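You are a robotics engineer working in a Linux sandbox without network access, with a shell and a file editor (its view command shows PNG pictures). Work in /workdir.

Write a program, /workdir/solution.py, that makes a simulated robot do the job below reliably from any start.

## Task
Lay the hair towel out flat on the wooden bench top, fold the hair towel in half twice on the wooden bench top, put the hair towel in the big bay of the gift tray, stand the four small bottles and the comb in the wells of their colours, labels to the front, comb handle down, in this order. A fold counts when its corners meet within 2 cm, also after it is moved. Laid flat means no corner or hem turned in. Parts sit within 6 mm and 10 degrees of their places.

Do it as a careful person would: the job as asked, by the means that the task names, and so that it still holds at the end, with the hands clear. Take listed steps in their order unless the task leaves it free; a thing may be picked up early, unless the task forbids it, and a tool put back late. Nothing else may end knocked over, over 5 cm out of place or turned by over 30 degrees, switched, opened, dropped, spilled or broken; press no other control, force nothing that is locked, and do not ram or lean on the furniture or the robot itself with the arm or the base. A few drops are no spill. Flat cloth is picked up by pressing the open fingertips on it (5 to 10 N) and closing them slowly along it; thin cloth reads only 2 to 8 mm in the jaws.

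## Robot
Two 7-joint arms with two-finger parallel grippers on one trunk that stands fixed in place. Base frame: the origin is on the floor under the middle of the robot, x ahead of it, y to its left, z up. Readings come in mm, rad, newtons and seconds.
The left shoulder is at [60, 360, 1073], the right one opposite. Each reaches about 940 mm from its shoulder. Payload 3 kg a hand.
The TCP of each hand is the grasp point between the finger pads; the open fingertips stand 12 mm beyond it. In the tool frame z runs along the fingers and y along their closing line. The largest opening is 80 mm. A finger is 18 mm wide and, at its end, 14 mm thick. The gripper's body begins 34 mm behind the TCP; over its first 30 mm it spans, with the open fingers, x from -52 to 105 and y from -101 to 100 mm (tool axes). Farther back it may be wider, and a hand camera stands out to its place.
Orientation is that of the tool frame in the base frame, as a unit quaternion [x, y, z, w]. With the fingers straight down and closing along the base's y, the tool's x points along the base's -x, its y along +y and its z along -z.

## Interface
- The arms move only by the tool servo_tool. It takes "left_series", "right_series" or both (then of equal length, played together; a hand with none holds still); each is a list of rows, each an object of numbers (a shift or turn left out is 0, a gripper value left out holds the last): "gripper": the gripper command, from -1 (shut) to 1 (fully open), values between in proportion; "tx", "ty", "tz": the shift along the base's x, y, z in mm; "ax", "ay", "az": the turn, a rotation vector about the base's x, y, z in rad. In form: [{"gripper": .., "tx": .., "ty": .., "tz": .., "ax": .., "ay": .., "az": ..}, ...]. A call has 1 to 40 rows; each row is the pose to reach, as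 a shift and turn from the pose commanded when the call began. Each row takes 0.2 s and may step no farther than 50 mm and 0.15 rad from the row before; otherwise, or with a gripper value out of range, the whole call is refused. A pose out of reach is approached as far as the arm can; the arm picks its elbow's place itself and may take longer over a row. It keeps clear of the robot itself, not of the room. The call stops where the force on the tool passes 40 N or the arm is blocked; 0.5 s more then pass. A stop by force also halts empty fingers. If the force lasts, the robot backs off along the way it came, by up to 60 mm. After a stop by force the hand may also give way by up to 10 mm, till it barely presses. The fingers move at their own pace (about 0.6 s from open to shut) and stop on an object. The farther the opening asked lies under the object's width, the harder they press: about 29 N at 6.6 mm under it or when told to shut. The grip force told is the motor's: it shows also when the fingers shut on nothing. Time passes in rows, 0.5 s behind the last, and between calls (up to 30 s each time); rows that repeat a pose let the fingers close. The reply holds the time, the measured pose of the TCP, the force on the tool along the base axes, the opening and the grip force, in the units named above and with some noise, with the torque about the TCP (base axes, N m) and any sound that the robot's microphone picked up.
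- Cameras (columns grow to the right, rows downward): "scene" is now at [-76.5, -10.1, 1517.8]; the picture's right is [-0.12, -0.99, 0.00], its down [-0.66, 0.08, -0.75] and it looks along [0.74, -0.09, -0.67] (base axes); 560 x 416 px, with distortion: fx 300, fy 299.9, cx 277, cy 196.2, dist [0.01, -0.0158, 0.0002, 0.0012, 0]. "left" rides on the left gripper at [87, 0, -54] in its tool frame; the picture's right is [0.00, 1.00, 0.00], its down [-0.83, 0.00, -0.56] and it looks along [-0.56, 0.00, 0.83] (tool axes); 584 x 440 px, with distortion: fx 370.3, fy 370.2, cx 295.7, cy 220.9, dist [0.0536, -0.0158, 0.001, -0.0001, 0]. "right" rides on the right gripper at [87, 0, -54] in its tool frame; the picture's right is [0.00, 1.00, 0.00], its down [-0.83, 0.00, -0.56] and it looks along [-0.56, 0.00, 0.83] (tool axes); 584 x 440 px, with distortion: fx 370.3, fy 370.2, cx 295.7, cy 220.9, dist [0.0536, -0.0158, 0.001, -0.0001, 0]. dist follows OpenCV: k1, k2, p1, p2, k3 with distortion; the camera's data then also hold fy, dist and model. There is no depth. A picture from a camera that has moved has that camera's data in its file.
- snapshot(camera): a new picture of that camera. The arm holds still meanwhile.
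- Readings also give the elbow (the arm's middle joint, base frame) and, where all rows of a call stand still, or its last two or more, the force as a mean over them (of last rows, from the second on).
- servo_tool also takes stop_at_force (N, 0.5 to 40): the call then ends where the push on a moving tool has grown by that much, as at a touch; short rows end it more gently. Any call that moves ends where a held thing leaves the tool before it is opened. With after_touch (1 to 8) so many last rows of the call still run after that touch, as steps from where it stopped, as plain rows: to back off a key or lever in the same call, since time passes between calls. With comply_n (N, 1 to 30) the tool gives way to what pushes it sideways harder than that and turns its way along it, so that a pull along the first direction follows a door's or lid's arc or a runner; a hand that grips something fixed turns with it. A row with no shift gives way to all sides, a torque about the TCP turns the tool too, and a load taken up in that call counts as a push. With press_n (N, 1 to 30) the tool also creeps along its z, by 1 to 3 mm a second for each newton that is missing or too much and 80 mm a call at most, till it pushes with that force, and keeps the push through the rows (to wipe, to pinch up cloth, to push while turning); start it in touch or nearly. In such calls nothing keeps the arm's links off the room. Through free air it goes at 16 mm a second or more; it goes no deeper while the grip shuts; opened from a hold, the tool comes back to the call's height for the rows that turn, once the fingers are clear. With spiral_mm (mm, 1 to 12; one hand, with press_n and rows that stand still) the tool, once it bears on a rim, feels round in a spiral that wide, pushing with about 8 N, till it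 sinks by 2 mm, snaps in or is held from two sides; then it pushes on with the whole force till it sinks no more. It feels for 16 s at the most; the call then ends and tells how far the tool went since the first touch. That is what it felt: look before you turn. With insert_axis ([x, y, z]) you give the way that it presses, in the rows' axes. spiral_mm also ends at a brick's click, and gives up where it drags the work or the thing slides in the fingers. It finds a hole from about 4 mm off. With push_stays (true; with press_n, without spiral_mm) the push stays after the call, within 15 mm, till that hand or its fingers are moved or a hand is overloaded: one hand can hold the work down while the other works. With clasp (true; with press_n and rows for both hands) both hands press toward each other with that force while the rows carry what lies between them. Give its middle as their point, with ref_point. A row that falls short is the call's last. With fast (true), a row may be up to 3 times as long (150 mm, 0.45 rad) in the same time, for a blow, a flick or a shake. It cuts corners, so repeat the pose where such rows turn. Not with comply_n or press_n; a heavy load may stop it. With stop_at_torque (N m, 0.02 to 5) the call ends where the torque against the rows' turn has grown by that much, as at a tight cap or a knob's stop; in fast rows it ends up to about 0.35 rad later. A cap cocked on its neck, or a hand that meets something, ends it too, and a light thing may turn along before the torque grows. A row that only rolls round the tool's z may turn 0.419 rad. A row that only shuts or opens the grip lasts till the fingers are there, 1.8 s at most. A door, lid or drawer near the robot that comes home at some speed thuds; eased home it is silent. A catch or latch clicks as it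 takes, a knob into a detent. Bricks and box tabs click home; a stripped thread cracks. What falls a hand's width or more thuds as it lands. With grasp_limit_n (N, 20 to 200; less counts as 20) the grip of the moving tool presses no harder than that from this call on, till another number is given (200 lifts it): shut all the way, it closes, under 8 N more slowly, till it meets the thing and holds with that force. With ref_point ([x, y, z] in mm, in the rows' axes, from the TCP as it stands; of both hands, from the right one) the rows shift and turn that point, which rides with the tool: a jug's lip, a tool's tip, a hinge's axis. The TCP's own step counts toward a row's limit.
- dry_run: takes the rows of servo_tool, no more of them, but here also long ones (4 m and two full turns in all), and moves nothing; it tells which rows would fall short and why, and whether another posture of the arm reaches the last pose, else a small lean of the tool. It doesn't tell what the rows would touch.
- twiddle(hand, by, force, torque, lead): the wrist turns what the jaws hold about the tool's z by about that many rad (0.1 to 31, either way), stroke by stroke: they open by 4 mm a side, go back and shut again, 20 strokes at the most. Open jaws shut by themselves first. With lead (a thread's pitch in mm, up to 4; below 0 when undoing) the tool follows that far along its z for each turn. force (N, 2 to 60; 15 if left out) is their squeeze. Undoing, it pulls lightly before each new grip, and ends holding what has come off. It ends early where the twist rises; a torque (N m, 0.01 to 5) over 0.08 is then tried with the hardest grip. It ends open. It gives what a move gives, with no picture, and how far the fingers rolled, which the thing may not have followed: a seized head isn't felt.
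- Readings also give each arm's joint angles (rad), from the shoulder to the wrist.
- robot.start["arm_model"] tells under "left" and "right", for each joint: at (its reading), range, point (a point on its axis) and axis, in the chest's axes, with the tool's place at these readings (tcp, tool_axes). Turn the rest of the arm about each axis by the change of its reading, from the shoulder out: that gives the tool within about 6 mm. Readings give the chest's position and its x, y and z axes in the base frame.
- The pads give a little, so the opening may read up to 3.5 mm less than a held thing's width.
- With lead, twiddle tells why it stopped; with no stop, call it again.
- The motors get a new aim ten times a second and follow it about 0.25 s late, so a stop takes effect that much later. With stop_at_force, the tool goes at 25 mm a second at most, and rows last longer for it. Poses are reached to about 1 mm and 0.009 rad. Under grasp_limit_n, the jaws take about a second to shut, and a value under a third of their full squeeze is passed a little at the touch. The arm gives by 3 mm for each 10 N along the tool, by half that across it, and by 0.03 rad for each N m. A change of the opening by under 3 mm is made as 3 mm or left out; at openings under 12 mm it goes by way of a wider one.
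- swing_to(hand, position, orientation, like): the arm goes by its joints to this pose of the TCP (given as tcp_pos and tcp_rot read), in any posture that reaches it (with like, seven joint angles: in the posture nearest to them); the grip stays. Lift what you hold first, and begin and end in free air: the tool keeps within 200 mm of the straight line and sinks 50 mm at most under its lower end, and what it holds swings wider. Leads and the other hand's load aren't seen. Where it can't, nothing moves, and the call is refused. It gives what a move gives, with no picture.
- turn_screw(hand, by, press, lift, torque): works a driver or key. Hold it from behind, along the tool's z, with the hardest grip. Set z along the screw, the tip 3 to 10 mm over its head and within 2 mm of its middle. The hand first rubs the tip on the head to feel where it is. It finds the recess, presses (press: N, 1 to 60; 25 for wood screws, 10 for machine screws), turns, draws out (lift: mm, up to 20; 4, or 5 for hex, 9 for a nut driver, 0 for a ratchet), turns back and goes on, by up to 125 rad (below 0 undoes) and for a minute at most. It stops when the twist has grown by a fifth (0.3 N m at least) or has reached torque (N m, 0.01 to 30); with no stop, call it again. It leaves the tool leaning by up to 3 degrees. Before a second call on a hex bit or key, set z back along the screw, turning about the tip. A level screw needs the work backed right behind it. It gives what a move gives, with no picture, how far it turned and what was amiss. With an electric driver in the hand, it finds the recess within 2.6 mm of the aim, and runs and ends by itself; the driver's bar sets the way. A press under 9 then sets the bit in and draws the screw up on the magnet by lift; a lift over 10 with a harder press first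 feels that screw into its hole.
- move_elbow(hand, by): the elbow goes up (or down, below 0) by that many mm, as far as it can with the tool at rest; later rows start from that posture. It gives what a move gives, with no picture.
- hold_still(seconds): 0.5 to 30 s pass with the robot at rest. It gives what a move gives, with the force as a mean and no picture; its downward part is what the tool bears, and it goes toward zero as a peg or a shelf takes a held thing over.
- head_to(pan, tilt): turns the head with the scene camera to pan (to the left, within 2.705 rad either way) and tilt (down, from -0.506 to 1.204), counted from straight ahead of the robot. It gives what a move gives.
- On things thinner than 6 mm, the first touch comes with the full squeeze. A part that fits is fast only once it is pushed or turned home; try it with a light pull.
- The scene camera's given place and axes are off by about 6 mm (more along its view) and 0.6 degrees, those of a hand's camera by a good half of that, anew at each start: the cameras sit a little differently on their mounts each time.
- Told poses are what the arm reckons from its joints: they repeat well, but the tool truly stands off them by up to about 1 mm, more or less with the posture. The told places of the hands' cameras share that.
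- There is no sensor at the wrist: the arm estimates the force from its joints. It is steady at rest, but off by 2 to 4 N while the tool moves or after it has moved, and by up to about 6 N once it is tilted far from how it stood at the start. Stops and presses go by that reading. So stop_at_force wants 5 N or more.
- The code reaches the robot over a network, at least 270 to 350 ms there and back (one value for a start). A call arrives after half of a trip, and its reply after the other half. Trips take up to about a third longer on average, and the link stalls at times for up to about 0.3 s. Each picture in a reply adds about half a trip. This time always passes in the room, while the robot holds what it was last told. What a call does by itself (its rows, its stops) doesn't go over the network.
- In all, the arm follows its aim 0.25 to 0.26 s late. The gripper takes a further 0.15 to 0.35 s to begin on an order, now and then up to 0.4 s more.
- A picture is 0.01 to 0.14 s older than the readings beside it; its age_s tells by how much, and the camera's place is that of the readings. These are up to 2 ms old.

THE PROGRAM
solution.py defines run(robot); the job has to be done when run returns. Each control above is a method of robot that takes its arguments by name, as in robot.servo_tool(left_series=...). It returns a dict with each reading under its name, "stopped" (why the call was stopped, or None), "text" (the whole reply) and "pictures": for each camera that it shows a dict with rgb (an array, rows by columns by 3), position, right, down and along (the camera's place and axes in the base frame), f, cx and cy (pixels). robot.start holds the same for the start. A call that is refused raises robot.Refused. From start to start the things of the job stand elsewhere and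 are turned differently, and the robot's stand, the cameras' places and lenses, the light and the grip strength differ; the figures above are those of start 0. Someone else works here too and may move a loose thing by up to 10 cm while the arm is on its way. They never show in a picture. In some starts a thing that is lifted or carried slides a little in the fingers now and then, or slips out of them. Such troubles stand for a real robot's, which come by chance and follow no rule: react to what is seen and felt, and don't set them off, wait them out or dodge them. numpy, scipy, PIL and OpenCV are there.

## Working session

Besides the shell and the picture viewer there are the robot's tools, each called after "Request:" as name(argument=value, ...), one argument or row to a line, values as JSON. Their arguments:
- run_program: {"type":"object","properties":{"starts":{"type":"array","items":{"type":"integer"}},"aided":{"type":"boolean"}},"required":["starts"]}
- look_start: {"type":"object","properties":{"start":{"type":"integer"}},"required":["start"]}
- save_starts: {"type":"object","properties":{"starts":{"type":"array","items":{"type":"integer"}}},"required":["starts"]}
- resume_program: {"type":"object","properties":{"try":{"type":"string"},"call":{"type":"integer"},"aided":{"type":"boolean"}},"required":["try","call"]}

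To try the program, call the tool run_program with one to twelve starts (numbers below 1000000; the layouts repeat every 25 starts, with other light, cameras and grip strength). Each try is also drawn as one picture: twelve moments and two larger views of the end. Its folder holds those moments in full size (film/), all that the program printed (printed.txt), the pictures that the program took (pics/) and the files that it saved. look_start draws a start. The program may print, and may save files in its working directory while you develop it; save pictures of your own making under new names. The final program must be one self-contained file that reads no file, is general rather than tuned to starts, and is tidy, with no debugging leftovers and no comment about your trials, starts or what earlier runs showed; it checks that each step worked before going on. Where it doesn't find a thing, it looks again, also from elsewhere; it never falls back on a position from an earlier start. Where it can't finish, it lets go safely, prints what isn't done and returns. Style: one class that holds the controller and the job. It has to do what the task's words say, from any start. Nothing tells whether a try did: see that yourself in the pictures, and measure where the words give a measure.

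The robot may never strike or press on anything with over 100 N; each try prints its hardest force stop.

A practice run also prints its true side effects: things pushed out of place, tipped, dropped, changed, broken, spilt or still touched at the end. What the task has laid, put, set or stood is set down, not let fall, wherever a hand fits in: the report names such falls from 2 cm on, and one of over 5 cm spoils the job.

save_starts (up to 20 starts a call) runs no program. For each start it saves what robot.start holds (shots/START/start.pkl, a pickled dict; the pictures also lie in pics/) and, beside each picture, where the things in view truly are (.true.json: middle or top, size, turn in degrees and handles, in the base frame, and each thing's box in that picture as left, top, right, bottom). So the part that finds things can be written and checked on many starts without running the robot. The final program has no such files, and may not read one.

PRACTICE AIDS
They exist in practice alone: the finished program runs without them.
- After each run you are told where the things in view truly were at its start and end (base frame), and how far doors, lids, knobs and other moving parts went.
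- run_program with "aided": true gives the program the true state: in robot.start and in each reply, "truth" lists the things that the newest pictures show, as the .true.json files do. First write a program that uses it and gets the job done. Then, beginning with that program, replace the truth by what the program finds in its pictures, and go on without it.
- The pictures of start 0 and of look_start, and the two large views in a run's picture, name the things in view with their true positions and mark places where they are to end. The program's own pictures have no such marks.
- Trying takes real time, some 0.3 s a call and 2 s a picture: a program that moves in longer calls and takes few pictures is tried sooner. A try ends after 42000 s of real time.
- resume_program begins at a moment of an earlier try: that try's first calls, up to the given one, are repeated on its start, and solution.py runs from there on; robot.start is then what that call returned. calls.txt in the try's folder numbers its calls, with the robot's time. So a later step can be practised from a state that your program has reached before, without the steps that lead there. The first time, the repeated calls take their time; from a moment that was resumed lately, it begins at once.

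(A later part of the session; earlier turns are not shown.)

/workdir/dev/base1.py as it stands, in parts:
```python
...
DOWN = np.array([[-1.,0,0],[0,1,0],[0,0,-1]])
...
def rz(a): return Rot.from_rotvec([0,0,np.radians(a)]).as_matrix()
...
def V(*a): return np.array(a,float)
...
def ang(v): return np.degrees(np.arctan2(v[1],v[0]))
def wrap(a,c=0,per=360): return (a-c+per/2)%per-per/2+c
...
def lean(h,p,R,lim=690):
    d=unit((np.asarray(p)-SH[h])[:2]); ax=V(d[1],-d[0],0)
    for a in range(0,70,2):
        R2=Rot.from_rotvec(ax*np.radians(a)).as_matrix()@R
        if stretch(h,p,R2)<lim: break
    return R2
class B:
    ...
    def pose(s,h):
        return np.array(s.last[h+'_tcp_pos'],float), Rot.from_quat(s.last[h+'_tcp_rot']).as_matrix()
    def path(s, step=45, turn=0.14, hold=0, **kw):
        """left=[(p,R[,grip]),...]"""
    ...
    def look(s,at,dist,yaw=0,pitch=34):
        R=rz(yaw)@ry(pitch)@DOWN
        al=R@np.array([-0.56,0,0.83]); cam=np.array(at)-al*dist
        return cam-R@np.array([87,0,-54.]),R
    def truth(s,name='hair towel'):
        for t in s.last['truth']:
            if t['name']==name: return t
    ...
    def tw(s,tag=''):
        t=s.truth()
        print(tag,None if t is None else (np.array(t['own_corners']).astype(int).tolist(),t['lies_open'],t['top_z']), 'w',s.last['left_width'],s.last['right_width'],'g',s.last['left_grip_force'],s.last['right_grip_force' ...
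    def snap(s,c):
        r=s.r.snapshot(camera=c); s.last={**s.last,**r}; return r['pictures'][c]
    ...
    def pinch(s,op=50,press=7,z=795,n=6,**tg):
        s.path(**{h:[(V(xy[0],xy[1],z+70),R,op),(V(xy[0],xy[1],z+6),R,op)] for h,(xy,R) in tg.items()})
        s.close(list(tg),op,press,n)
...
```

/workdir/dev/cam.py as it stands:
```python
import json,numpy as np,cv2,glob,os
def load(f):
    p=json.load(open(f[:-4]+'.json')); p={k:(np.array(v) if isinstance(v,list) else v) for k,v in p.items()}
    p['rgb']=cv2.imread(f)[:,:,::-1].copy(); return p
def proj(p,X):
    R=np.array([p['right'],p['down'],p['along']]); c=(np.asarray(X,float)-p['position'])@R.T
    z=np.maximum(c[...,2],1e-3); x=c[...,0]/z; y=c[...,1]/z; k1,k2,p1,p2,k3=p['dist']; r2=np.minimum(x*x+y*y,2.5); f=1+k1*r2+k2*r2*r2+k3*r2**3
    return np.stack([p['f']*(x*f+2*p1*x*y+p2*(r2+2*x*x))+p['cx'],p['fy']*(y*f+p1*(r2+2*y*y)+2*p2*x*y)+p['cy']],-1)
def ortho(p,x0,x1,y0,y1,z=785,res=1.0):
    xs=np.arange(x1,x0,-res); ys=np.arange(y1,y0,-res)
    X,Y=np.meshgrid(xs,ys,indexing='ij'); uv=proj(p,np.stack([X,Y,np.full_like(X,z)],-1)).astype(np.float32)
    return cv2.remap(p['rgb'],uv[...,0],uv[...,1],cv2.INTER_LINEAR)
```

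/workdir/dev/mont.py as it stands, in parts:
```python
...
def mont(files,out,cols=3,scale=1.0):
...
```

View /tmp/a.png

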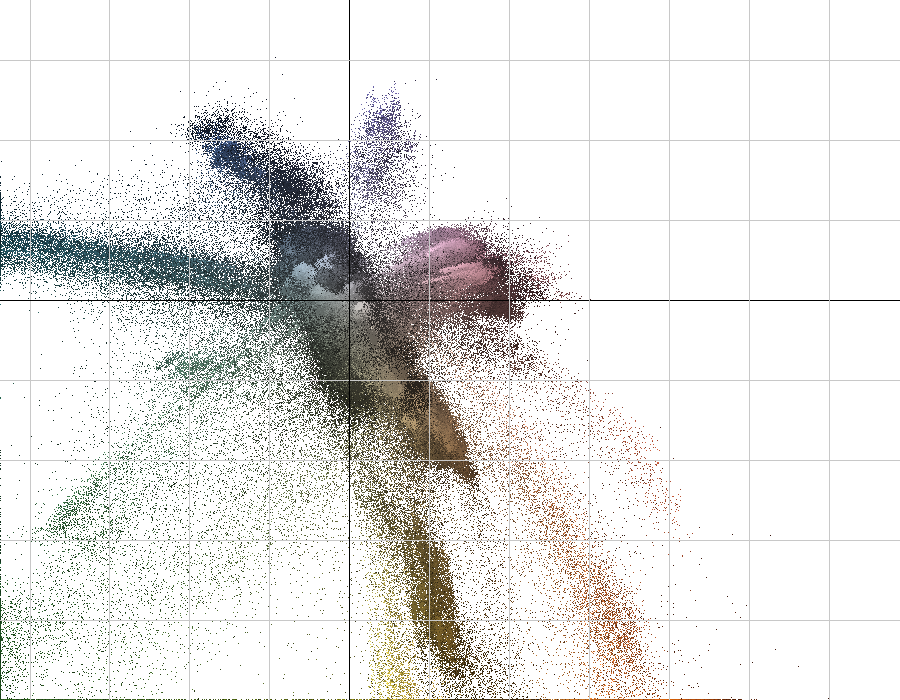

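```bash
cd /workdir; cat > dev/vis.py <<'E'
import numpy as np, cv2
def project(p,X):
    R=np.array([p['right'],p['down'],p['along']]); c=(np.asarray(X,float)-p['position'])@R.T
    z=np.maximum(c[...,2],1e-3); x=c[...,0]/z; y=c[...,1]/z; k1,k2,p1,p2,k3=p['dist']; r2=np.minimum(x*x+y*y,2.5); f=1+k1*r2+k2*r2*r2+k3*r2**3
    return np.stack([p['f']*(x*f+2*p1*x*y+p2*(r2+2*x*x))+p['cx'],p['fy']*(y*f+p1*(r2+2*y*y)+2*p2*x*y)+p['cy']],-1)
def plan_view(p,img,lo,hi,z):
    X,Y=np.meshgrid(np.arange(lo[0],hi[0]),np.arange(lo[1],hi[1]),indexing='ij')
    uv=project(p,np.stack([X,Y,np.full(X.shape,z)],-1)).astype(np.float32)
    return cv2.remap(img,uv[...,0],uv[...,1],cv2.INTER_LINEAR)
def chroma(p,s=0.8):
    L=np.log(cv2.GaussianBlur(p['rgb'].astype(np.float32),(0,0),s)+4)
    return L[...,0]-L[...,1],L[...,2]-L[...,1],L[...,1]
def pinkness(p):
    a,b,_=chroma(p)
    return np.minimum.reduce([a+0.65*b-0.15,b+0.12,0.75*a+0.14-b]).astype(np.float32)
def outline(p,lo,hi,z=785):
    m=(plan_view(p,pinkness(p),lo,hi,z)>0).astype(np.uint8)
    m=cv2.morphologyEx(m,cv2.MORPH_CLOSE,np.ones((3,3),np.uint8))
    cs,_=cv2.findContours(m,cv2.RETR_EXTERNAL,cv2.CHAIN_APPROX_NONE)
    c=max(cs,key=cv2.contourArea)[:,0,::-1].astype(float)+lo
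    from scipy.ndimage import gaussian_filter1d
    c=gaussian_filter1d(c,1.0,axis=0,mode='wrap')
    s=np.r_[0,np.cumsum(np.linalg.norm(np.diff(np.vstack([c,c[:1]]),axis=0),axis=1))]
    t=np.arange(0,s[-1],1.0); c=np.vstack([c,c[:1]])
    c=np.stack([np.interp(t,s,c[:,0]),np.interp(t,s,c[:,1])],1)
    if np.sum(c[:,0]*np.roll(c[:,1],-1)-c[:,1]*np.roll(c[:,0],-1))<0: c=c[::-1]
    return c
def cross(a,b): return a[...,0]*b[...,1]-a[...,1]*b[...,0]
def corners(p,c,z=785):
    n=len(c); u=c-np.roll(c,14,0); v=np.roll(c,-14,0)-c
    turn=np.degrees(np.arctan2(cross(u,v),(u*v).sum(1)))
    from scipy.ndimage import maximum_filter1d
    out=[]
    L=chroma(p,1.3)[2]
    for i in np.flatnonzero((turn>40)&(turn==maximum_filter1d(turn,25,mode='wrap'))):
        ls=[]
        for sg in (-1,1):
            q=c[(i+sg*np.arange(5,42))%n]; m=q.mean(0); d=np.linalg.svd(q-m,full_matrices=False)[2][0]
            d=d*np.sign(d@(m-c[i])); ls.append((m,d,np.abs(cross(q-m,d)).max()))
        (m1,d1,e1),(m2,d2,e2)=ls
        a=np.degrees(np.arccos(np.clip(d1@d2,-1,1)))
        if not 30<a<140: continue
        tip=m1+d1*cross(m2-m1,d2)/cross(d1,d2)
        blunt=np.linalg.norm(c[(i+np.arange(-8,9))%n]-tip,axis=1).min()
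        g=np.array([(s,t) for s in range(7,48,3) for t in range(7,48,3) if s+t<62],float)
        P=tip+g[:,:1]*d1+g[:,1:]*d2
        uv=project(p,np.c_[P,np.full(len(P),z)]).astype(np.float32)
        val=cv2.remap(L,uv[:,:1].copy(),uv[:,1:].copy(),cv2.INTER_LINEAR)[:,0]
        rough=val.std()
        cost=((a-88)/12)**2+(max(e1,e2)/2.5)**2+(blunt/4)**2+(rough/0.06)**2
        out.append(dict(tip=tip,into=(d1+d2)/np.linalg.norm(d1+d2),angle=a,bent=max(e1,e2),blunt=blunt,rough=rough,cost=cost))
    return sorted(out,key=lambda k:k['cost'])
def draw(p,lo,hi,truth=None):
    c=outline(p,lo,hi); ks=corners(p,c)
    im=plan_view(p,p['rgb'],lo,hi,785)[::-1,::-1,::-1].copy()
    px=lambda q:(int(round(hi[1]-1-q[1])),int(round(hi[0]-1-q[0])))
    for q in c[::2]: cv2.circle(im,px(q),0,(0,255,0))
    for k in ks:
        cv2.line(im,px(k['tip']),px(k['tip']+30*k['into']),(255,255,0)); cv2.putText(im,'%.1f'%k['cost'],px(k['tip']-12*k['into']+[-4,12]),0,0.4,(255,255,255))
    if truth is not None:
        for q in truth: cv2.circle(im,px(q),3,(0,255,255))
    return im,ks
E
python3 - <<'E'
import sys; sys.path.insert(0,'dev')
from cam import *; from mont import mont; from vis import *
import pickle
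ims=[]
for s in range(25):
    d=pickle.load(open(f'shots/{s}/start.pkl','rb'))
    t=[t for t in json.load(open(f'shots/{s}/pics/000_left.true.json'))['things']+json.load(open(f'shots/{s}/pics/000_scene.true.json'))['things'] if t['name']=='hair towel'][0]
    c=np.array(t['centre'][:2]); im,ks=draw(d['pictures']['left'],c-[170,140],c+[200,140],t['own_corners']); ims.append(im)
    k=ks[0]; print(s,' '.join('%s=%.2f'%(n,k[n]) for n in ('angle','bent','blunt','rough','cost')),np.round(np.linalg.norm(np.array(t['own_corners'])[:,:2]-k['tip'],axis=1).min()))
mont(ims[:21],'/tmp/a.png',7)
for r,s,y0 in [(8,0,-250),(8,1,-150),(8,3,-50),(8,13,-150),(9,1,-150),(9,3,-50),(9,5,-150),(9,6,-150)]:
    f=sorted(glob.glob(f'runs/00{r}_start{s}/pics/*right.png'))[-1]
    im,ks=draw(load(f),np.array([500,y0]),np.array([880,y0+600]))
    print(r,s,[(np.round(k['tip']).tolist(),round(float(k['cost']),1)) for k in ks[:4]])
E
```

```text
0 angle=85.13 bent=1.47 blunt=1.56 rough=0.05 cost=1.12 42.0
1 angle=90.13 bent=0.72 blunt=1.08 rough=0.03 cost=0.50 7.0
2 angle=76.36 bent=0.75 blunt=0.58 rough=0.05 cost=1.69 8.0
3 angle=88.58 bent=0.80 blunt=0.82 rough=0.03 cost=0.34 4.0
4 angle=90.48 bent=0.73 blunt=0.87 rough=0.02 cost=0.26 2.0
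5 angle=83.44 bent=0.99 blunt=0.91 rough=0.01 cost=0.38 78.0
6 angle=103.55 bent=3.75 blunt=0.35 rough=0.03 cost=4.14 51.0
7 angle=95.17 bent=1.21 blunt=1.17 rough=0.02 cost=0.82 9.0
8 angle=89.50 bent=0.63 blunt=2.30 rough=0.02 cost=0.52 3.0
9 angle=75.93 bent=5.38 blunt=0.50 rough=0.05 cost=6.28 48.0
10 angle=95.73 bent=0.97 blunt=0.55 rough=0.04 cost=1.03 4.0
11 angle=88.04 bent=0.78 blunt=1.41 rough=0.04 cost=0.58 2.0
12 angle=92.43 bent=1.83 blunt=0.61 rough=0.04 cost=1.14 3.0
13 angle=93.67 bent=0.61 blunt=2.57 rough=0.02 cost=0.76 8.0
14 angle=102.71 bent=2.28 blunt=0.39 rough=0.05 cost=3.09 8.0
15 angle=96.94 bent=3.48 blunt=0.64 rough=0.02 cost=2.68 51.0
16 angle=82.94 bent=1.64 blunt=1.05 rough=0.04 cost=1.21 41.0
17 angle=100.11 bent=3.07 blunt=0.28 rough=0.05 cost=3.35 6.0
18 angle=79.89 bent=3.13 blunt=2.77 rough=0.04 cost=3.06 49.0
19 angle=94.24 bent=1.44 blunt=0.53 rough=0.06 cost=1.51 4.0
20 angle=80.09 bent=1.45 blunt=2.21 rough=0.03 cost=1.40 62.0
21 angle=98.89 bent=2.29 blunt=0.32 rough=0.05 cost=2.40 6.0
22 angle=93.46 bent=1.51 blunt=0.47 rough=0.05 cost=1.22 3.0
23 angle=95.23 bent=0.64 blunt=2.47 rough=0.03 cost=1.04 5.0
24 angle=81.19 bent=0.64 blunt=2.97 rough=0.04 cost=1.36 32.0
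8 0 [([644.0, -191.0], 0.5), ([544.0, -111.0], 13.7), ([608.0, 288.0], 20.1), ([658.0, 306.0], 24.3)]
8 1 [([528.0, 164.0], 3.1), ([698.0, -3.0], 8.7), ([595.0, -56.0], 10.5), ([614.0, -55.0], 13.4)]
8 3 [([571.0, 75.0], 0.9), ([571.0, 258.0], 6.9), ([704.0, 105.0], 14.9), ([666.0, 544.0], 35.9)]
8 13 [([622.0, -84.0], 0.9), ([736.0, 56.0], 16.7)]
9 1 [([607.0, 36.0], 0.9), ([581.0, 195.0], 1.0), ([855.0, -131.0], 23.3), ([828.0, 375.0], 43.9)]
9 3 [([583.0, 299.0], 1.2), ([628.0, 137.0], 1.4), ([845.0, -29.0], 17.1), ([836.0, 493.0], 59.5)]
9 5 [([599.0, 200.0], 1.0), ([640.0, 56.0], 2.2), ([834.0, -141.0], 11.3), ([837.0, 389.0], 17.1)]
9 6 [([613.0, 30.0], 0.7), ([549.0, 212.0], 1.4), ([799.0, -120.0], 2.2), ([848.0, -87.0], 3.8)]
```

View /tmp/a.png

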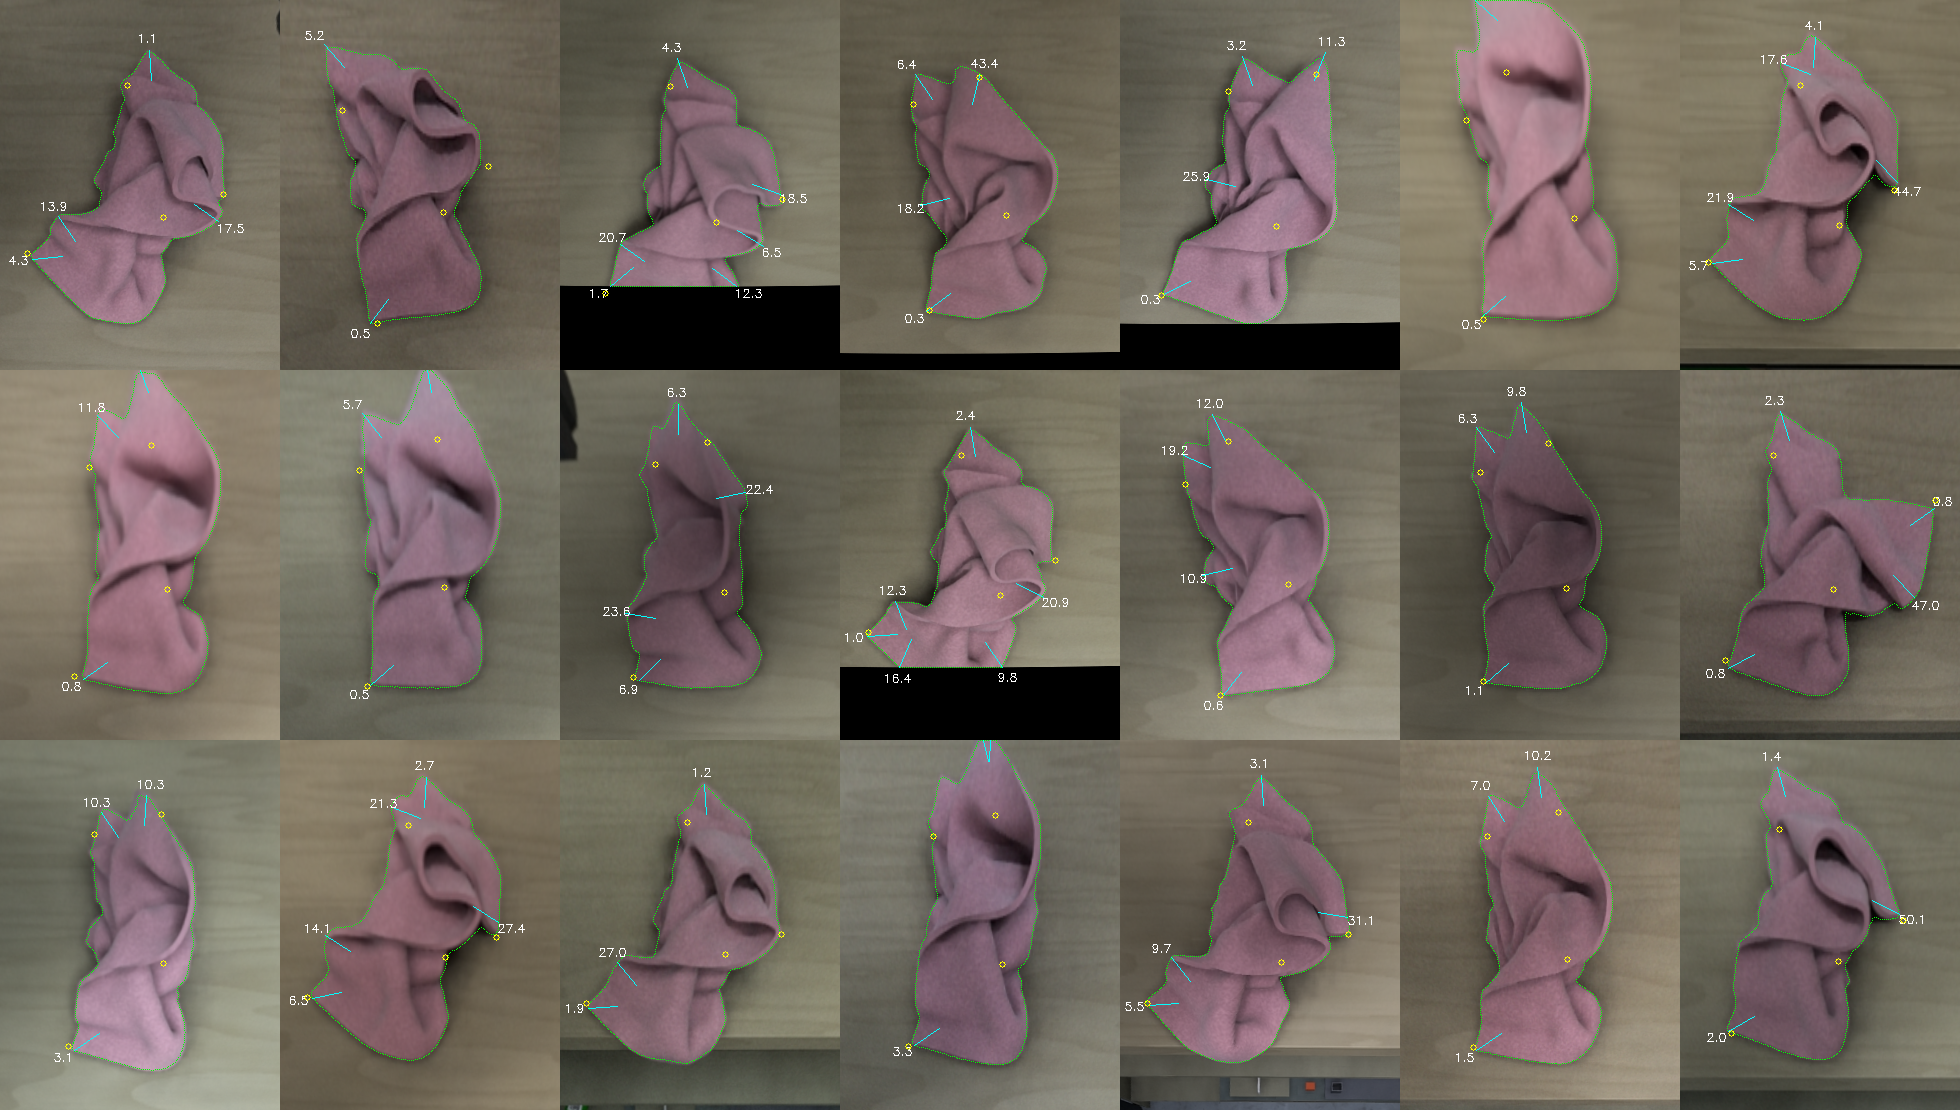

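```bash
cd /workdir; cat > dev/log.py <<'E'
_LOG=open('log.txt','w')
def print(*a):
    _LOG.write(' '.join(str(x) for x in a)+'\n'); _LOG.flush()
E
cat > dev/exp1.py <<'E'
def find(b,h,near,at,dist=480,yaw=40):
    p,R=b.look(at,dist,yaw,0)
    b.path(**{h:(p,R,80)})
    pic=b.snap(h)
    c=outline(pic,V(490,b.y0-20),V(960,b.y0+640)); ks=corners(pic,c)
    print('cands',[(np.round(k['tip']).tolist(),round(float(k['cost']),1)) for k in ks[:5]])
    return [min(ks,key=lambda k:np.linalg.norm(k['tip']-n[:2])) for n in near]
def grab(b,op=50,inn=32,**tg):
    a={}
    for h,k in tg.items():
        xy=k['tip']+inn*k['into']
        yaw=wrap(ang(k['into']),-20 if h=='left' else 20,180)
        a[h]=(xy,lean(h,V(*xy,795),rz(yaw)@DOWN))
    b.pinch(op=op,n=2,**a)
def both(b,A,C,RA,RC,w,**kw):
    b.path(left=[(V(x,A,z),lean('left',V(x,A,z),RA)) for x,z in w],right=[(V(x,C,z),lean('right',V(x,C,z),RC)) for x,z in w],**kw)
def yawof(b,h):
    R=b.pose(h)[1]; return ang(R[:2,1])-90
def unfold(b):
    y0=b.y0
    c=b.corners()[2]; m=np.array(b.truth()['centre'])
    b.path(right=([450,-300,1100],DOWN))
    k,=find(b,'left',[c],[c[0]+40,c[1]-30,780],330,0)
    grab(b,left=k); b.tw('A')
    R=rz(-90)@DOWN
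    top=V(650,y0+130,1300)
    b.path(left=[(b.pose('left')[0]+[10,-10,100],None),([650,m[1],1100],R),(top,lean('left',top,R))],step=35,hold=2)
    w=[V(650,y0+150,1240),V(650,y0+260,1080),V(650,y0+420,910),V(650,y0+580,840)]
    b.path(left=[(p,lean('left',p,R)) for p in w],step=30)
    b.snap('scene');b.tw('dragged')
    k,=find(b,'right',[b.corners()[0]],[660,y0+200,780],400,40)
    k['yaw']=0
    xy=k['tip']+32*k['into']; RC=rz(wrap(ang(k['into']),60,180))@DOWN
    b.pinch(n=2,right=(xy,lean('right',V(*xy,795),RC))); b.tw('C')
    RC=rz(wrap(90,yawof(b,'right'),180))@DOWN
    b.path(right=(b.pose('right')[0]+[0,0,60],None),left=(b.pose('left')[0]+[0,-25,60],None))
    both(b,y0+520,y0+80,R,RC,[(600,1090)],step=30,hold=3); b.snap('scene'); b.tw('stretched')
    both(b,y0+520,y0+80,R,RC,[(565,1040),(600,950),(700,860),(800,815)],step=30)
    b.path(right=[(None,None,50),(b.pose('right')[0]+[0,0,80],None,80)])
    b.snap('scene');b.tw('triangle')
    k,=find(b,'right',[b.corners()[3]],[660,y0+290,780],450,40)
    grab(b,right=k); b.tw('D')
    b.path(right=(b.pose('right')[0]+[10,10,80],None),left=(b.pose('left')[0]+[-5,-10,60],None))
    RA=rz(-45)@DOWN; RD=rz(45)@DOWN
    both(b,y0+450,y0+100,RA,RD,[(700,1130),(850,1110)],step=30,hold=3); b.snap('scene'); b.tw('hang')
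    both(b,y0+450,y0+100,RA,RD,[(860,1070),(800,960),(700,860),(620,815),(580,803)],step=30); b.tw('laid')
    b.path(**{h:[(None,None,45),(b.pose(h)[0]+[-10,0,70],None,45)] for h in ('left','right')})
    b.path(left=([500,y0+620,1050],DOWN,80))
    find(b,'right',[],[690,y0+270,780],520,30); b.tw('flat')
def run(robot):
    b=B(robot)
    b.y0=b.truth('wooden bench top')['top'][1]
    unfold(b)
E
cat dev/log.py dev/base1.py dev/vis.py dev/exp1.py > solution.py
```

```text
(no output)
```

Request:
run_program(
  starts=[0,1,3,13,5,6],
  aided=true,
)

```text
start 0: the program ran to its end; ended at 77 s after 30 calls; force stops 0; side effects: none; picture: runs/010_start0/film.png
truly, at the start (base frame, mm): hair towel middle [697.0, -17.0, 808.0], its own corners [[811.0, -5.0, 783.0], [679.0, -41.0, 783.0], [643.0, 95.0, 783.0], [702.0, -101.0, 783.0]], 21% lying open; wooden bench top top [770.0, -250.0, 780.0], turned -90.0 degrees; big bay of the gift tray top [667.0, -340.0, 784.0], turned -90.0 degrees; mini shampoo middle [574.0, -681.0, 833.0], turned 14.0 degrees; mini conditioner middle [628.0, -595.0, 841.0], turned -105.0 degrees; hair oil middle [719.0, -581.0, 821.0], turned 129.0 degrees; hair serum middle [568.0, -615.0, 833.0], turned -90.0 degrees; comb middle [568.0, -559.0, 855.0], turned -90.0 degrees
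truly, at the end (base frame, mm): hair towel middle [746.0, 184.0, 796.0], its own corners [[674.0, 97.0, 783.0], [778.0, 124.0, 794.0], [570.0, 233.0, 783.0], [826.0, 343.0, 783.0]], 31% lying open; wooden bench top top [770.0, -250.0, 780.0], turned -90.0 degrees; big bay of the gift tray top [667.0, -340.0, 784.0], turned -90.0 degrees; mini shampoo middle [574.0, -681.0, 833.0], turned 14.0 degrees; mini conditioner middle [628.0, -595.0, 841.0], turned -105.0 degrees; hair oil middle [719.0, -581.0, 821.0], turned 129.0 degrees; hair serum middle [568.0, -615.0, 833.0], turned -90.0 degrees; comb middle [568.0, -559.0, 855.0], turned -90.0 degrees; sponge middle [850.0, 420.0, 796.0]
truly, parts that move: flip lid turns from 0 (shut) to 165 (open) degrees: 0 at the start, 0 to 0 on the way, 0 at the end; kitchen scale tare button slides from 0 (shut) to 2 (open) mm: -0 at the start, -0 to -0 on the way, -0 at the end

start 1: the program ran to its end; ended at 80 s after 30 calls; force stops 0; side effects: none; picture: runs/010_start1/film.png
truly, at the start (base frame, mm): hair towel middle [718.0, 123.0, 809.0], its own corners [[807.0, 200.0, 783.0], [705.0, 99.0, 784.0], [594.0, 165.0, 783.0], [751.0, 54.0, 784.0]], 20% lying open; wooden bench top top [770.0, -150.0, 780.0], turned -90.0 degrees; big bay of the gift tray top [667.0, -240.0, 784.0], turned -90.0 degrees; mini shampoo middle [754.0, -407.0, 833.0], turned 34.0 degrees; mini conditioner middle [628.0, -495.0, 841.0], turned -105.0 degrees; hair oil middle [564.0, -625.0, 821.0], turned 27.0 degrees; hair serum middle [568.0, -515.0, 833.0], turned -90.0 degrees; comb middle [568.0, -459.0, 855.0], turned -90.0 degrees; kit board middle [600.0, -455.0, 795.0], turned -90.0 degrees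; gift tray middle [705.0, -240.0, 798.0], turned -90.0 degrees
truly, at the end (base frame, mm): hair towel middle [649.0, 69.0, 788.0], its own corners [[804.0, -128.0, 801.0], [673.0, 67.0, 782.0], [562.0, 321.0, 789.0], [555.0, -71.0, 785.0]], 44% lying open; wooden bench top top [770.0, -150.0, 780.0], turned -90.0 degrees; big bay of the gift tray top [667.0, -240.0, 784.0], turned -90.0 degrees; mini shampoo middle [754.0, -407.0, 833.0], turned 34.0 degrees; mini conditioner middle [628.0, -495.0, 841.0], turned -105.0 degrees; hair oil middle [564.0, -625.0, 821.0], turned 27.0 degrees; hair serum middle [568.0, -515.0, 833.0], turned -90.0 degrees; comb middle [568.0, -459.0, 855.0], turned -90.0 degrees; sponge middle [850.0, 520.0, 796.0]
truly, parts that move: kitchen scale tare button slides from 0 (shut) to 2 (open) mm: -0 at the start, -0 to -0 on the way, -0 at the end

start 3: the program ran to its end; ended at 77 s after 30 calls; force stops 0; side effects: none; picture: runs/010_start3/film.png
truly, at the start (base frame, mm): hair towel middle [704.0, 199.0, 810.0], its own corners [[799.0, 265.0, 783.0], [688.0, 172.0, 784.0], [593.0, 249.0, 783.0], [826.0, 199.0, 788.0]], 19% lying open; wooden bench top top [770.0, -50.0, 780.0], turned -90.0 degrees; big bay of the gift tray top [667.0, -140.0, 784.0], turned -90.0 degrees; mini shampoo middle [725.0, -377.0, 833.0], turned 123.0 degrees; mini conditioner middle [628.0, -395.0, 841.0], turned -105.0 degrees; hair oil middle [562.0, -492.0, 821.0], turned -17.0 degrees; hair serum middle [568.0, -415.0, 833.0], turned -90.0 degrees; comb middle [568.0, -359.0, 855.0], turned -90.0 degrees; kit board middle [600.0, -355.0, 795.0], turned -90.0 degrees; gift tray middle [705.0, -140.0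, 798.0], turned -90.0 degrees
truly, at the end (base frame, mm): hair towel middle [654.0, 175.0, 788.0], its own corners [[809.0, -22.0, 802.0], [693.0, 169.0, 783.0], [579.0, 433.0, 791.0], [555.0, 34.0, 783.0]], 45% lying open; wooden bench top top [770.0, -50.0, 780.0], turned -90.0 degrees; big bay of the gift tray top [667.0, -140.0, 784.0], turned -90.0 degrees; mini shampoo middle [725.0, -377.0, 833.0], turned 123.0 degrees; mini conditioner middle [628.0, -395.0, 841.0], turned -105.0 degrees; hair oil middle [562.0, -492.0, 821.0], turned -17.0 degrees; hair serum middle [568.0, -415.0, 833.0], turned -90.0 degrees; comb middle [568.0, -359.0, 855.0], turned -90.0 degrees; sponge middle [850.0, 620.0, 796.0]
truly, parts that move: flip lid turns from 0 (shut) to 165 (open) degrees: 0 at the start, 0 to 0 on the way, 0 at the end; kitchen scale tare button slides from 0 (shut) to 2 (open) mm: -0 at the start, -0 to -0 on the way, -0 at the end

start 13: the program ran to its end; ended at 83 s after 30 calls; force stops 0; side effects: none; picture: runs/010_start13/film.png
truly, at the start (base frame, mm): hair towel middle [658.0, 52.0, 803.0], its own corners [[772.0, 98.0, 783.0], [638.0, 38.0, 785.0], [567.0, 146.0, 784.0], [727.0, -64.0, 784.0]], 24% lying open; wooden bench top top [770.0, -150.0, 780.0], turned -90.0 degrees; big bay of the gift tray top [667.0, -240.0, 784.0], turned -90.0 degrees; mini shampoo middle [763.0, -448.0, 833.0], turned -107.0 degrees; mini conditioner middle [628.0, -495.0, 841.0], turned -105.0 degrees; hair oil middle [604.0, -593.0, 821.0], turned -2.0 degrees; hair serum middle [568.0, -515.0, 833.0], turned -90.0 degrees; comb middle [568.0, -459.0, 855.0], turned -90.0 degrees; kit board middle [600.0, -455.0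, 795.0], turned -90.0 degrees; gift tray middle [705.0, -240.0, 798.0], turned -90.0 degrees
truly, at the end (base frame, mm): hair towel middle [703.0, 127.0, 783.0], its own corners [[840.0, -82.0, 783.0], [837.0, 336.0, 783.0], [551.0, 329.0, 786.0], [551.0, -74.0, 784.0]], 97% lying open; wooden bench top top [770.0, -150.0, 780.0], turned -90.0 degrees; big bay of the gift tray top [667.0, -240.0, 784.0], turned -90.0 degrees; mini shampoo middle [763.0, -448.0, 833.0], turned -107.0 degrees; mini conditioner middle [628.0, -495.0, 841.0], turned -105.0 degrees; hair oil middle [604.0, -593.0, 821.0], turned -2.0 degrees; hair serum middle [568.0, -515.0, 833.0], turned -90.0 degrees; comb middle [568.0, -459.0, 855.0], turned -90.0 degrees; sponge middle [850.0, 520.0, 796.0]
truly, parts that move: kitchen scale tare button slides from 0 (shut) to 2 (open) mm: -0 at the start, -0 to -0 on the way, -0 at the end; flip lid turns from 0 (shut) to 165 (open) degrees: 0 at the start, 0 to 0 on the way, 0 at the end

start 5: the program ran to its end; ended at 82 s after 30 calls; force stops 0; side effects: none; picture: runs/010_start5/film.png
truly, at the start (base frame, mm): hair towel middle [743.0, 124.0, 808.0], its own corners [[822.0, 197.0, 783.0], [724.0, 89.0, 783.0], [623.0, 180.0, 783.0], [870.0, 157.0, 785.0]], 20% lying open; wooden bench top top [770.0, -150.0, 780.0], turned -90.0 degrees; big bay of the gift tray top [667.0, -240.0, 784.0], turned -90.0 degrees; mini shampoo middle [661.0, -626.0, 833.0], turned -119.0 degrees; mini conditioner middle [628.0, -495.0, 841.0], turned -105.0 degrees; hair oil middle [742.0, -487.0, 821.0], turned 82.0 degrees; hair serum middle [568.0, -515.0, 833.0], turned -90.0 degrees; comb middle [568.0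, -459.0, 855.0], turned -90.0 degrees; kit board middle [600.0, -455.0, 795.0], turned -90.0 degrees; gift tray middle [705.0, -240.0, 798.0], turned -90.0 degrees
truly, at the end (base frame, mm): hair towel middle [772.0, 261.0, 792.0], its own corners [[753.0, 82.0, 801.0], [798.0, 419.0, 807.0], [541.0, 291.0, 792.0], [786.0, 358.0, 783.0]], 43% lying open; wooden bench top top [770.0, -150.0, 780.0], turned -90.0 degrees; big bay of the gift tray top [667.0, -240.0, 784.0], turned -90.0 degrees; mini shampoo middle [661.0, -626.0, 833.0], turned -119.0 degrees; mini conditioner middle [628.0, -495.0, 841.0], turned -105.0 degrees; hair oil middle [742.0, -487.0, 821.0], turned 82.0 degrees; hair serum middle [568.0, -515.0, 833.0], turned -90.0 degrees; comb middle [568.0, -459.0, 855.0], turned -90.0 degrees; sponge middle [850.0, 520.0, 796.0]
truly, parts that move: flip lid turns from 0 (shut) to 165 (open) degrees: 0 at the start, 0 to 0 on the way, 0 at the end; kitchen scale tare button slides from 0 (shut) to 2 (open) mm: -0 at the start, -0 to -0 on the way, -0 at the end

start 6: the program ran to its end; ended at 89 s after 30 calls; force stops 0; side effects: none; picture: runs/010_start6/film.png
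truly, at the start (base frame, mm): hair towel middle [662.0, 118.0, 810.0], its own corners [[776.0, 137.0, 783.0], [636.0, 98.0, 783.0], [599.0, 229.0, 783.0], [671.0, 43.0, 785.0]], 20% lying open; wooden bench top top [770.0, -150.0, 780.0], turned -90.0 degrees; big bay of the gift tray top [667.0, -240.0, 784.0], turned -90.0 degrees; mini shampoo middle [692.0, -577.0, 833.0], turned 156.0 degrees; mini conditioner middle [628.0, -495.0, 841.0], turned -105.0 degrees; hair oil middle [636.0, -614.0, 821.0], turned 7.0 degrees; hair serum middle [568.0, -515.0, 833.0], turned -90.0 degrees; comb middle [568.0, -459.0, 855.0], turned -90.0 degrees; kit board middle [600.0, -455.0, 795.0], turned -90.0 degrees; gift tray middle [705.0, -240.0, 798.0], turned -90.0 degrees
truly, at the end (base frame, mm): hair towel middle [670.0, 135.0, 794.0], its own corners [[574.0, -79.0, 790.0], [791.0, 205.0, 789.0], [547.0, 321.0, 785.0], [703.0, 23.0, 783.0]], 36% lying open; wooden bench top top [770.0, -150.0, 780.0], turned -90.0 degrees; big bay of the gift tray top [667.0, -240.0, 784.0], turned -90.0 degrees; mini shampoo middle [692.0, -577.0, 833.0], turned 156.0 degrees; mini conditioner middle [628.0, -495.0, 841.0], turned -105.0 degrees; hair oil middle [636.0, -614.0, 821.0], turned 7.0 degrees; hair serum middle [568.0, -515.0, 833.0], turned -90.0 degrees; comb middle [568.0, -459.0, 855.0], turned -90.0 degrees; sponge middle [850.0, 520.0, 796.0]
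truly, parts that move: kitchen scale tare button slides from 0 (shut) to 2 (open) mm: -0 at the start, -0 to -0 on the way, -0 at the end
```

```bash
cd /workdir; ls runs/010_start0; for s in 0 1 3 13 5 6; do echo == $s; grep -E "^(A|C|D|close|stretched|triangle|hang|laid|flat) " runs/010_start$s/log.txt | sed 's/ F .*//; s/ wall.*//' ; done | cut -c1-150; python3 - <<'E'
import sys; sys.path.insert(0,'dev')
from cam import *; from mont import mont
ims=[]
for s,y0 in ((0,-250),(1,-150),(3,-50),(13,-150),(5,-150),(6,-150)):
    fs=sorted(glob.glob(f'runs/010_start{s}/pics/*right.png'))[1:]
    sc=sorted(glob.glob(f'runs/010_start{s}/pics/*scene.png'))[1:]
    o=lambda f:ortho(load(f),480,900,y0,y0+640,res=1.9)[:,:,::-1].copy()
    c=lambda f:cv2.imread(f)[60:281,60:397]
    ims+=[o(fs[0]),c(sc[1]),o(fs[1]),c(sc[3]),o(fs[2])]
mont(ims,'/tmp/a.png',5)
E
```

```text
calls.txt
film
film.png
log.txt
pics
printed.txt
solution.py
== 0
close [([639.7, 58.3, 795.6], 7.0, 11.2)]  t 15.9
A ([[811, -5, 783], [679, -41, 783], [637, 98, 782], [702, -101, 783]], 0.19, 866.0) w 7.0 80.1 g 11.2 0.1
close [([644.9, 18.2, 801.9], 8.7, 29.1)]  t 36.3
C ([[638, 17, 782], [550, 100, 783], [641, 363, 818], [619, 3, 801]], 0.34, 851.0) w 3.1 8.7 g 28.8 29.1
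stretched ([[662, 92, 785], [533, 251, 814], [600, 306, 1062], [743, 376, 788]], 0.27, 1086.0) w 3.1 0.0 g 29.1 0.0
triangle ([[667, 93, 785], [553, 236, 815], [797, 304, 798], [742, 378, 786]], 0.34, 841.0) w 3.1 79.8 g 29.1 0.0
close [([632.7, 166.7, 969.0], 49.8, 0.1)]  t 56.6
D ([[667, 93, 785], [553, 236, 815], [796, 304, 798], [742, 378, 786]], 0.34, 841.0) w 3.1 49.8 g 29.5 0.1
hang ([[667, 93, 785], [555, 233, 815], [783, 289, 878], [743, 378, 785]], 0.33, 902.0) w 3.1 49.8 g 29.1 0.0
laid ([[674, 97, 783], [778, 124, 794], [562, 227, 785], [826, 343, 783]], 0.3, 830.0) w 3.1 49.8 g 29.1 0.1
flat ([[674, 97, 783], [778, 124, 794], [570, 233, 783], [826, 343, 783]], 0.31, 830.0) w 80.1 79.8 g 0.0 0.1
== 1
close [([619.9, 150.8, 795.3], 7.8, 8.8)]  t 13.9
A ([[807, 200, 783], [705, 99, 785], [596, 166, 798], [749, 55, 784]], 0.19, 872.0) w 7.8 79.9 g 8.8 0.0
close [([614.3, 4.2, 800.3], 7.0, 27.7)]  t 33.7
C ([[602, -20, 791], [567, 267, 784], [647, 460, 844], [647, 170, 783]], 0.35, 844.0) w 7.0 7.0 g 5.8 27.7
stretched ([[603, -97, 1079], [600, 232, 848], [597, 401, 1092], [595, 47, 891]], 0.19, 1102.0) w 7.0 6.3 g 5.8 24.9
triangle ([[814, -112, 784], [579, 223, 785], [798, 400, 817], [629, 39, 783]], 0.58, 818.0) w 7.0 79.9 g 6.3 0.1
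close [([655.7, 47.2, 795.4], 5.9, 6.1)]  t 60.5
D ([[795, -114, 785], [580, 223, 785], [797, 399, 817], [631, 41, 798]], 0.57, 818.0) w 7.0 5.9 g 6.5 6.1
hang ([[903, -120, 877], [823, 73, 962], [828, 319, 1102], [833, -65, 1103]], 0.17, 1109.0) w 6.7 3.7 g 5.1 36.8
laid ([[804, -128, 801], [674, 69, 782], [557, 320, 801], [561, -66, 806]], 0.43, 806.0) w 6.7 3.3 g 5.1 37.4
flat ([[804, -128, 801], [673, 67, 782], [562, 321, 789], [555, -71, 785]], 0.44, 803.0) w 79.5 79.5 g 0.1 0.0
== 3
close [([609.6, 225.2, 795.4], 6.1, 9.3)]  t 14.0
A ([[799, 265, 783], [688, 172, 784], [599, 253, 795], [826, 199, 788]], 0.17, 869.0) w 6.1 79.9 g 9.3 0.1
close [([616.7, 112.0, 795.7], 8.6, 21.1)]  t 33.0
C ([[604, 89, 794], [587, 348, 783], [660, 557, 838], [642, 263, 783]], 0.36, 849.0) w 4.7 8.6 g 35.8 21.1
stretched ([[601, 2, 1088], [589, 332, 860], [610, 498, 1087], [599, 138, 899]], 0.14, 1108.0) w 4.7 8.3 g 36.2 20.6
triangle ([[813, -10, 788], [585, 329, 784], [810, 498, 812], [630, 136, 783]], 0.59, 823.0) w 4.7 79.6 g 35.8 0.0
close [([655.6, 146.1, 795.7], 5.8, 3.8)]  t 58.8
D ([[793, -8, 789], [586, 329, 784], [809, 498, 812], [629, 138, 791]], 0.56, 824.0) w 4.7 5.8 g 35.9 3.8
hang ([[921, 9, 872], [827, 184, 960], [838, 426, 1106], [842, 33, 1091]], 0.17, 1122.0) w 4.7 3.2 g 36.0 36.1
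laid ([[808, -22, 802], [693, 169, 783], [567, 426, 802], [565, 27, 800]], 0.44, 811.0) w 4.7 3.2 g 35.8 36.1
flat ([[809, -22, 802], [693, 169, 783], [579, 433, 791], [555, 34, 783]], 0.45, 803.0) w 79.6 79.9 g 0.1 0.0
== 13
close [([576.0, 115.5, 794.4], 7.3, 8.6)]  t 14.2
A ([[772, 98, 783], [638, 38, 785], [562, 146, 783], [727, -64, 784]], 0.23, 848.0) w 7.3 80.0 g 8.6 0.1
close [([721.9, 21.1, 796.1], 8.0, 36.0)]  t 36.4
C ([[753, 8, 783], [591, 266, 783], [656, 462, 835], [523, 95, 783]], 0.44, 855.0) w 3.9 8.0 g 40.1 36.0
stretched ([[606, -97, 1072], [588, 228, 860], [606, 402, 1084], [560, 42, 929]], 0.18, 1106.0) w 3.9 7.4 g 39.9 33.8
triangle ([[833, -74, 783], [594, 224, 784], [806, 402, 810], [629, 47, 783]], 0.56, 829.0) w 3.9 79.8 g 40.1 0.1
close [([658.3, 55.1, 795.5], 5.8, 5.5)]  t 63.7
D ([[832, -75, 786], [593, 223, 784], [806, 402, 810], [632, 49, 798]], 0.54, 829.0) w 3.9 5.8 g 40.2 5.5
hang ([[847, -69, 832], [873, 340, 850], [833, 327, 1100], [831, -68, 1097]], 0.15, 1123.0) w 3.9 3.1 g 40.0 40.0
laid ([[839, -82, 783], [837, 336, 783], [561, 327, 799], [558, -69, 805]], 0.9, 817.0) w 3.9 3.1 g 40.3 39.6
flat ([[840, -82, 783], [837, 336, 783], [551, 329, 786], [551, -74, 784]], 0.97, 789.0) w 79.8 80.0 g 0.0 0.0
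== 5
close [([645.1, 154.0, 795.3], 7.2, 20.1)]  t 11.5
A ([[822, 197, 783], [724, 89, 783], [627, 180, 799], [869, 157, 784]], 0.18, 869.0) w 7.2 80.0 g 20.1 0.0
close [([638.6, 14.9, 794.7], 6.4, 6.1)]  t 36.4
C ([[623, -8, 797], [576, 260, 784], [655, 463, 844], [637, 152, 783]], 0.35, 844.0) w 6.0 6.4 g 17.8 6.1
stretched ([[599, -99, 1091], [580, 240, 855], [604, 403, 1093], [579, 82, 869]], 0.23, 1093.0) w 6.0 6.2 g 16.8 5.2
triangle ([[811, -102, 799], [577, 241, 785], [805, 402, 819], [600, 81, 784]], 0.57, 819.0) w 6.0 79.6 g 17.0 0.0
close [([629.7, 81.4, 795.0], 7.6, 4.0)]  t 63.3
D ([[793, -106, 797], [577, 242, 785], [805, 403, 819], [598, 83, 787]], 0.55, 819.0) w 6.0 7.6 g 17.4 4.0
hang ([[752, 82, 801], [905, 343, 867], [831, 326, 1109], [799, 362, 783]], 0.21, 1110.0) w 5.8 0.0 g 16.8 11.1
laid ([[753, 82, 801], [797, 419, 809], [563, 326, 809], [786, 358, 783]], 0.42, 827.0) w 5.8 0.0 g 16.9 11.3
flat ([[753, 82, 801], [798, 419, 807], [541, 291, 792], [786, 358, 783]], 0.43, 827.0) w 79.8 80.0 g 0.0 0.1
== 6
close [([601.2, 192.7, 795.6], 7.5, 16.6)]  t 16.0
A ([[776, 137, 783], [636, 98, 783], [599, 225, 800], [672, 43, 784]], 0.19, 869.0) w 7.5 79.9 g 16.6 0.1
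close [([753.3, 59.8, 800.1], 5.1, 8.3)]  t 41.0
C ([[758, 63, 781], [559, 205, 783], [650, 464, 844], [587, 144, 783]], 0.45, 856.0) w 6.8 5.1 g 14.6 8.3
stretched ([[618, -105, 1010], [599, 258, 852], [601, 404, 1093], [584, 58, 962]], 0.15, 1104.0) w 6.8 4.1 g 14.7 3.9
triangle ([[783, -85, 783], [567, 263, 783], [801, 404, 819], [682, 65, 791]], 0.63, 833.0) w 6.8 79.9 g 14.7 0.1
close [([790.1, -55.4, 795.9], 5.4, 6.7)]  t 69.6
D ([[791, -82, 792], [569, 258, 783], [800, 404, 819], [686, 60, 790]], 0.61, 833.0) w 6.8 5.4 g 14.8 6.7
hang ([[843, -71, 1086], [841, 226, 866], [824, 324, 1093], [812, 43, 994]], 0.27, 1129.0) w 6.8 4.8 g 13.6 4.7
laid ([[569, -76, 789], [791, 205, 789], [552, 324, 790], [700, 24, 783]], 0.35, 823.0) w 6.5 4.8 g 13.5 4.2
flat ([[574, -79, 790], [791, 205, 789], [547, 321, 785], [703, 23, 783]], 0.36, 822.0) w 79.6 79.6 g 0.0 0.2
```

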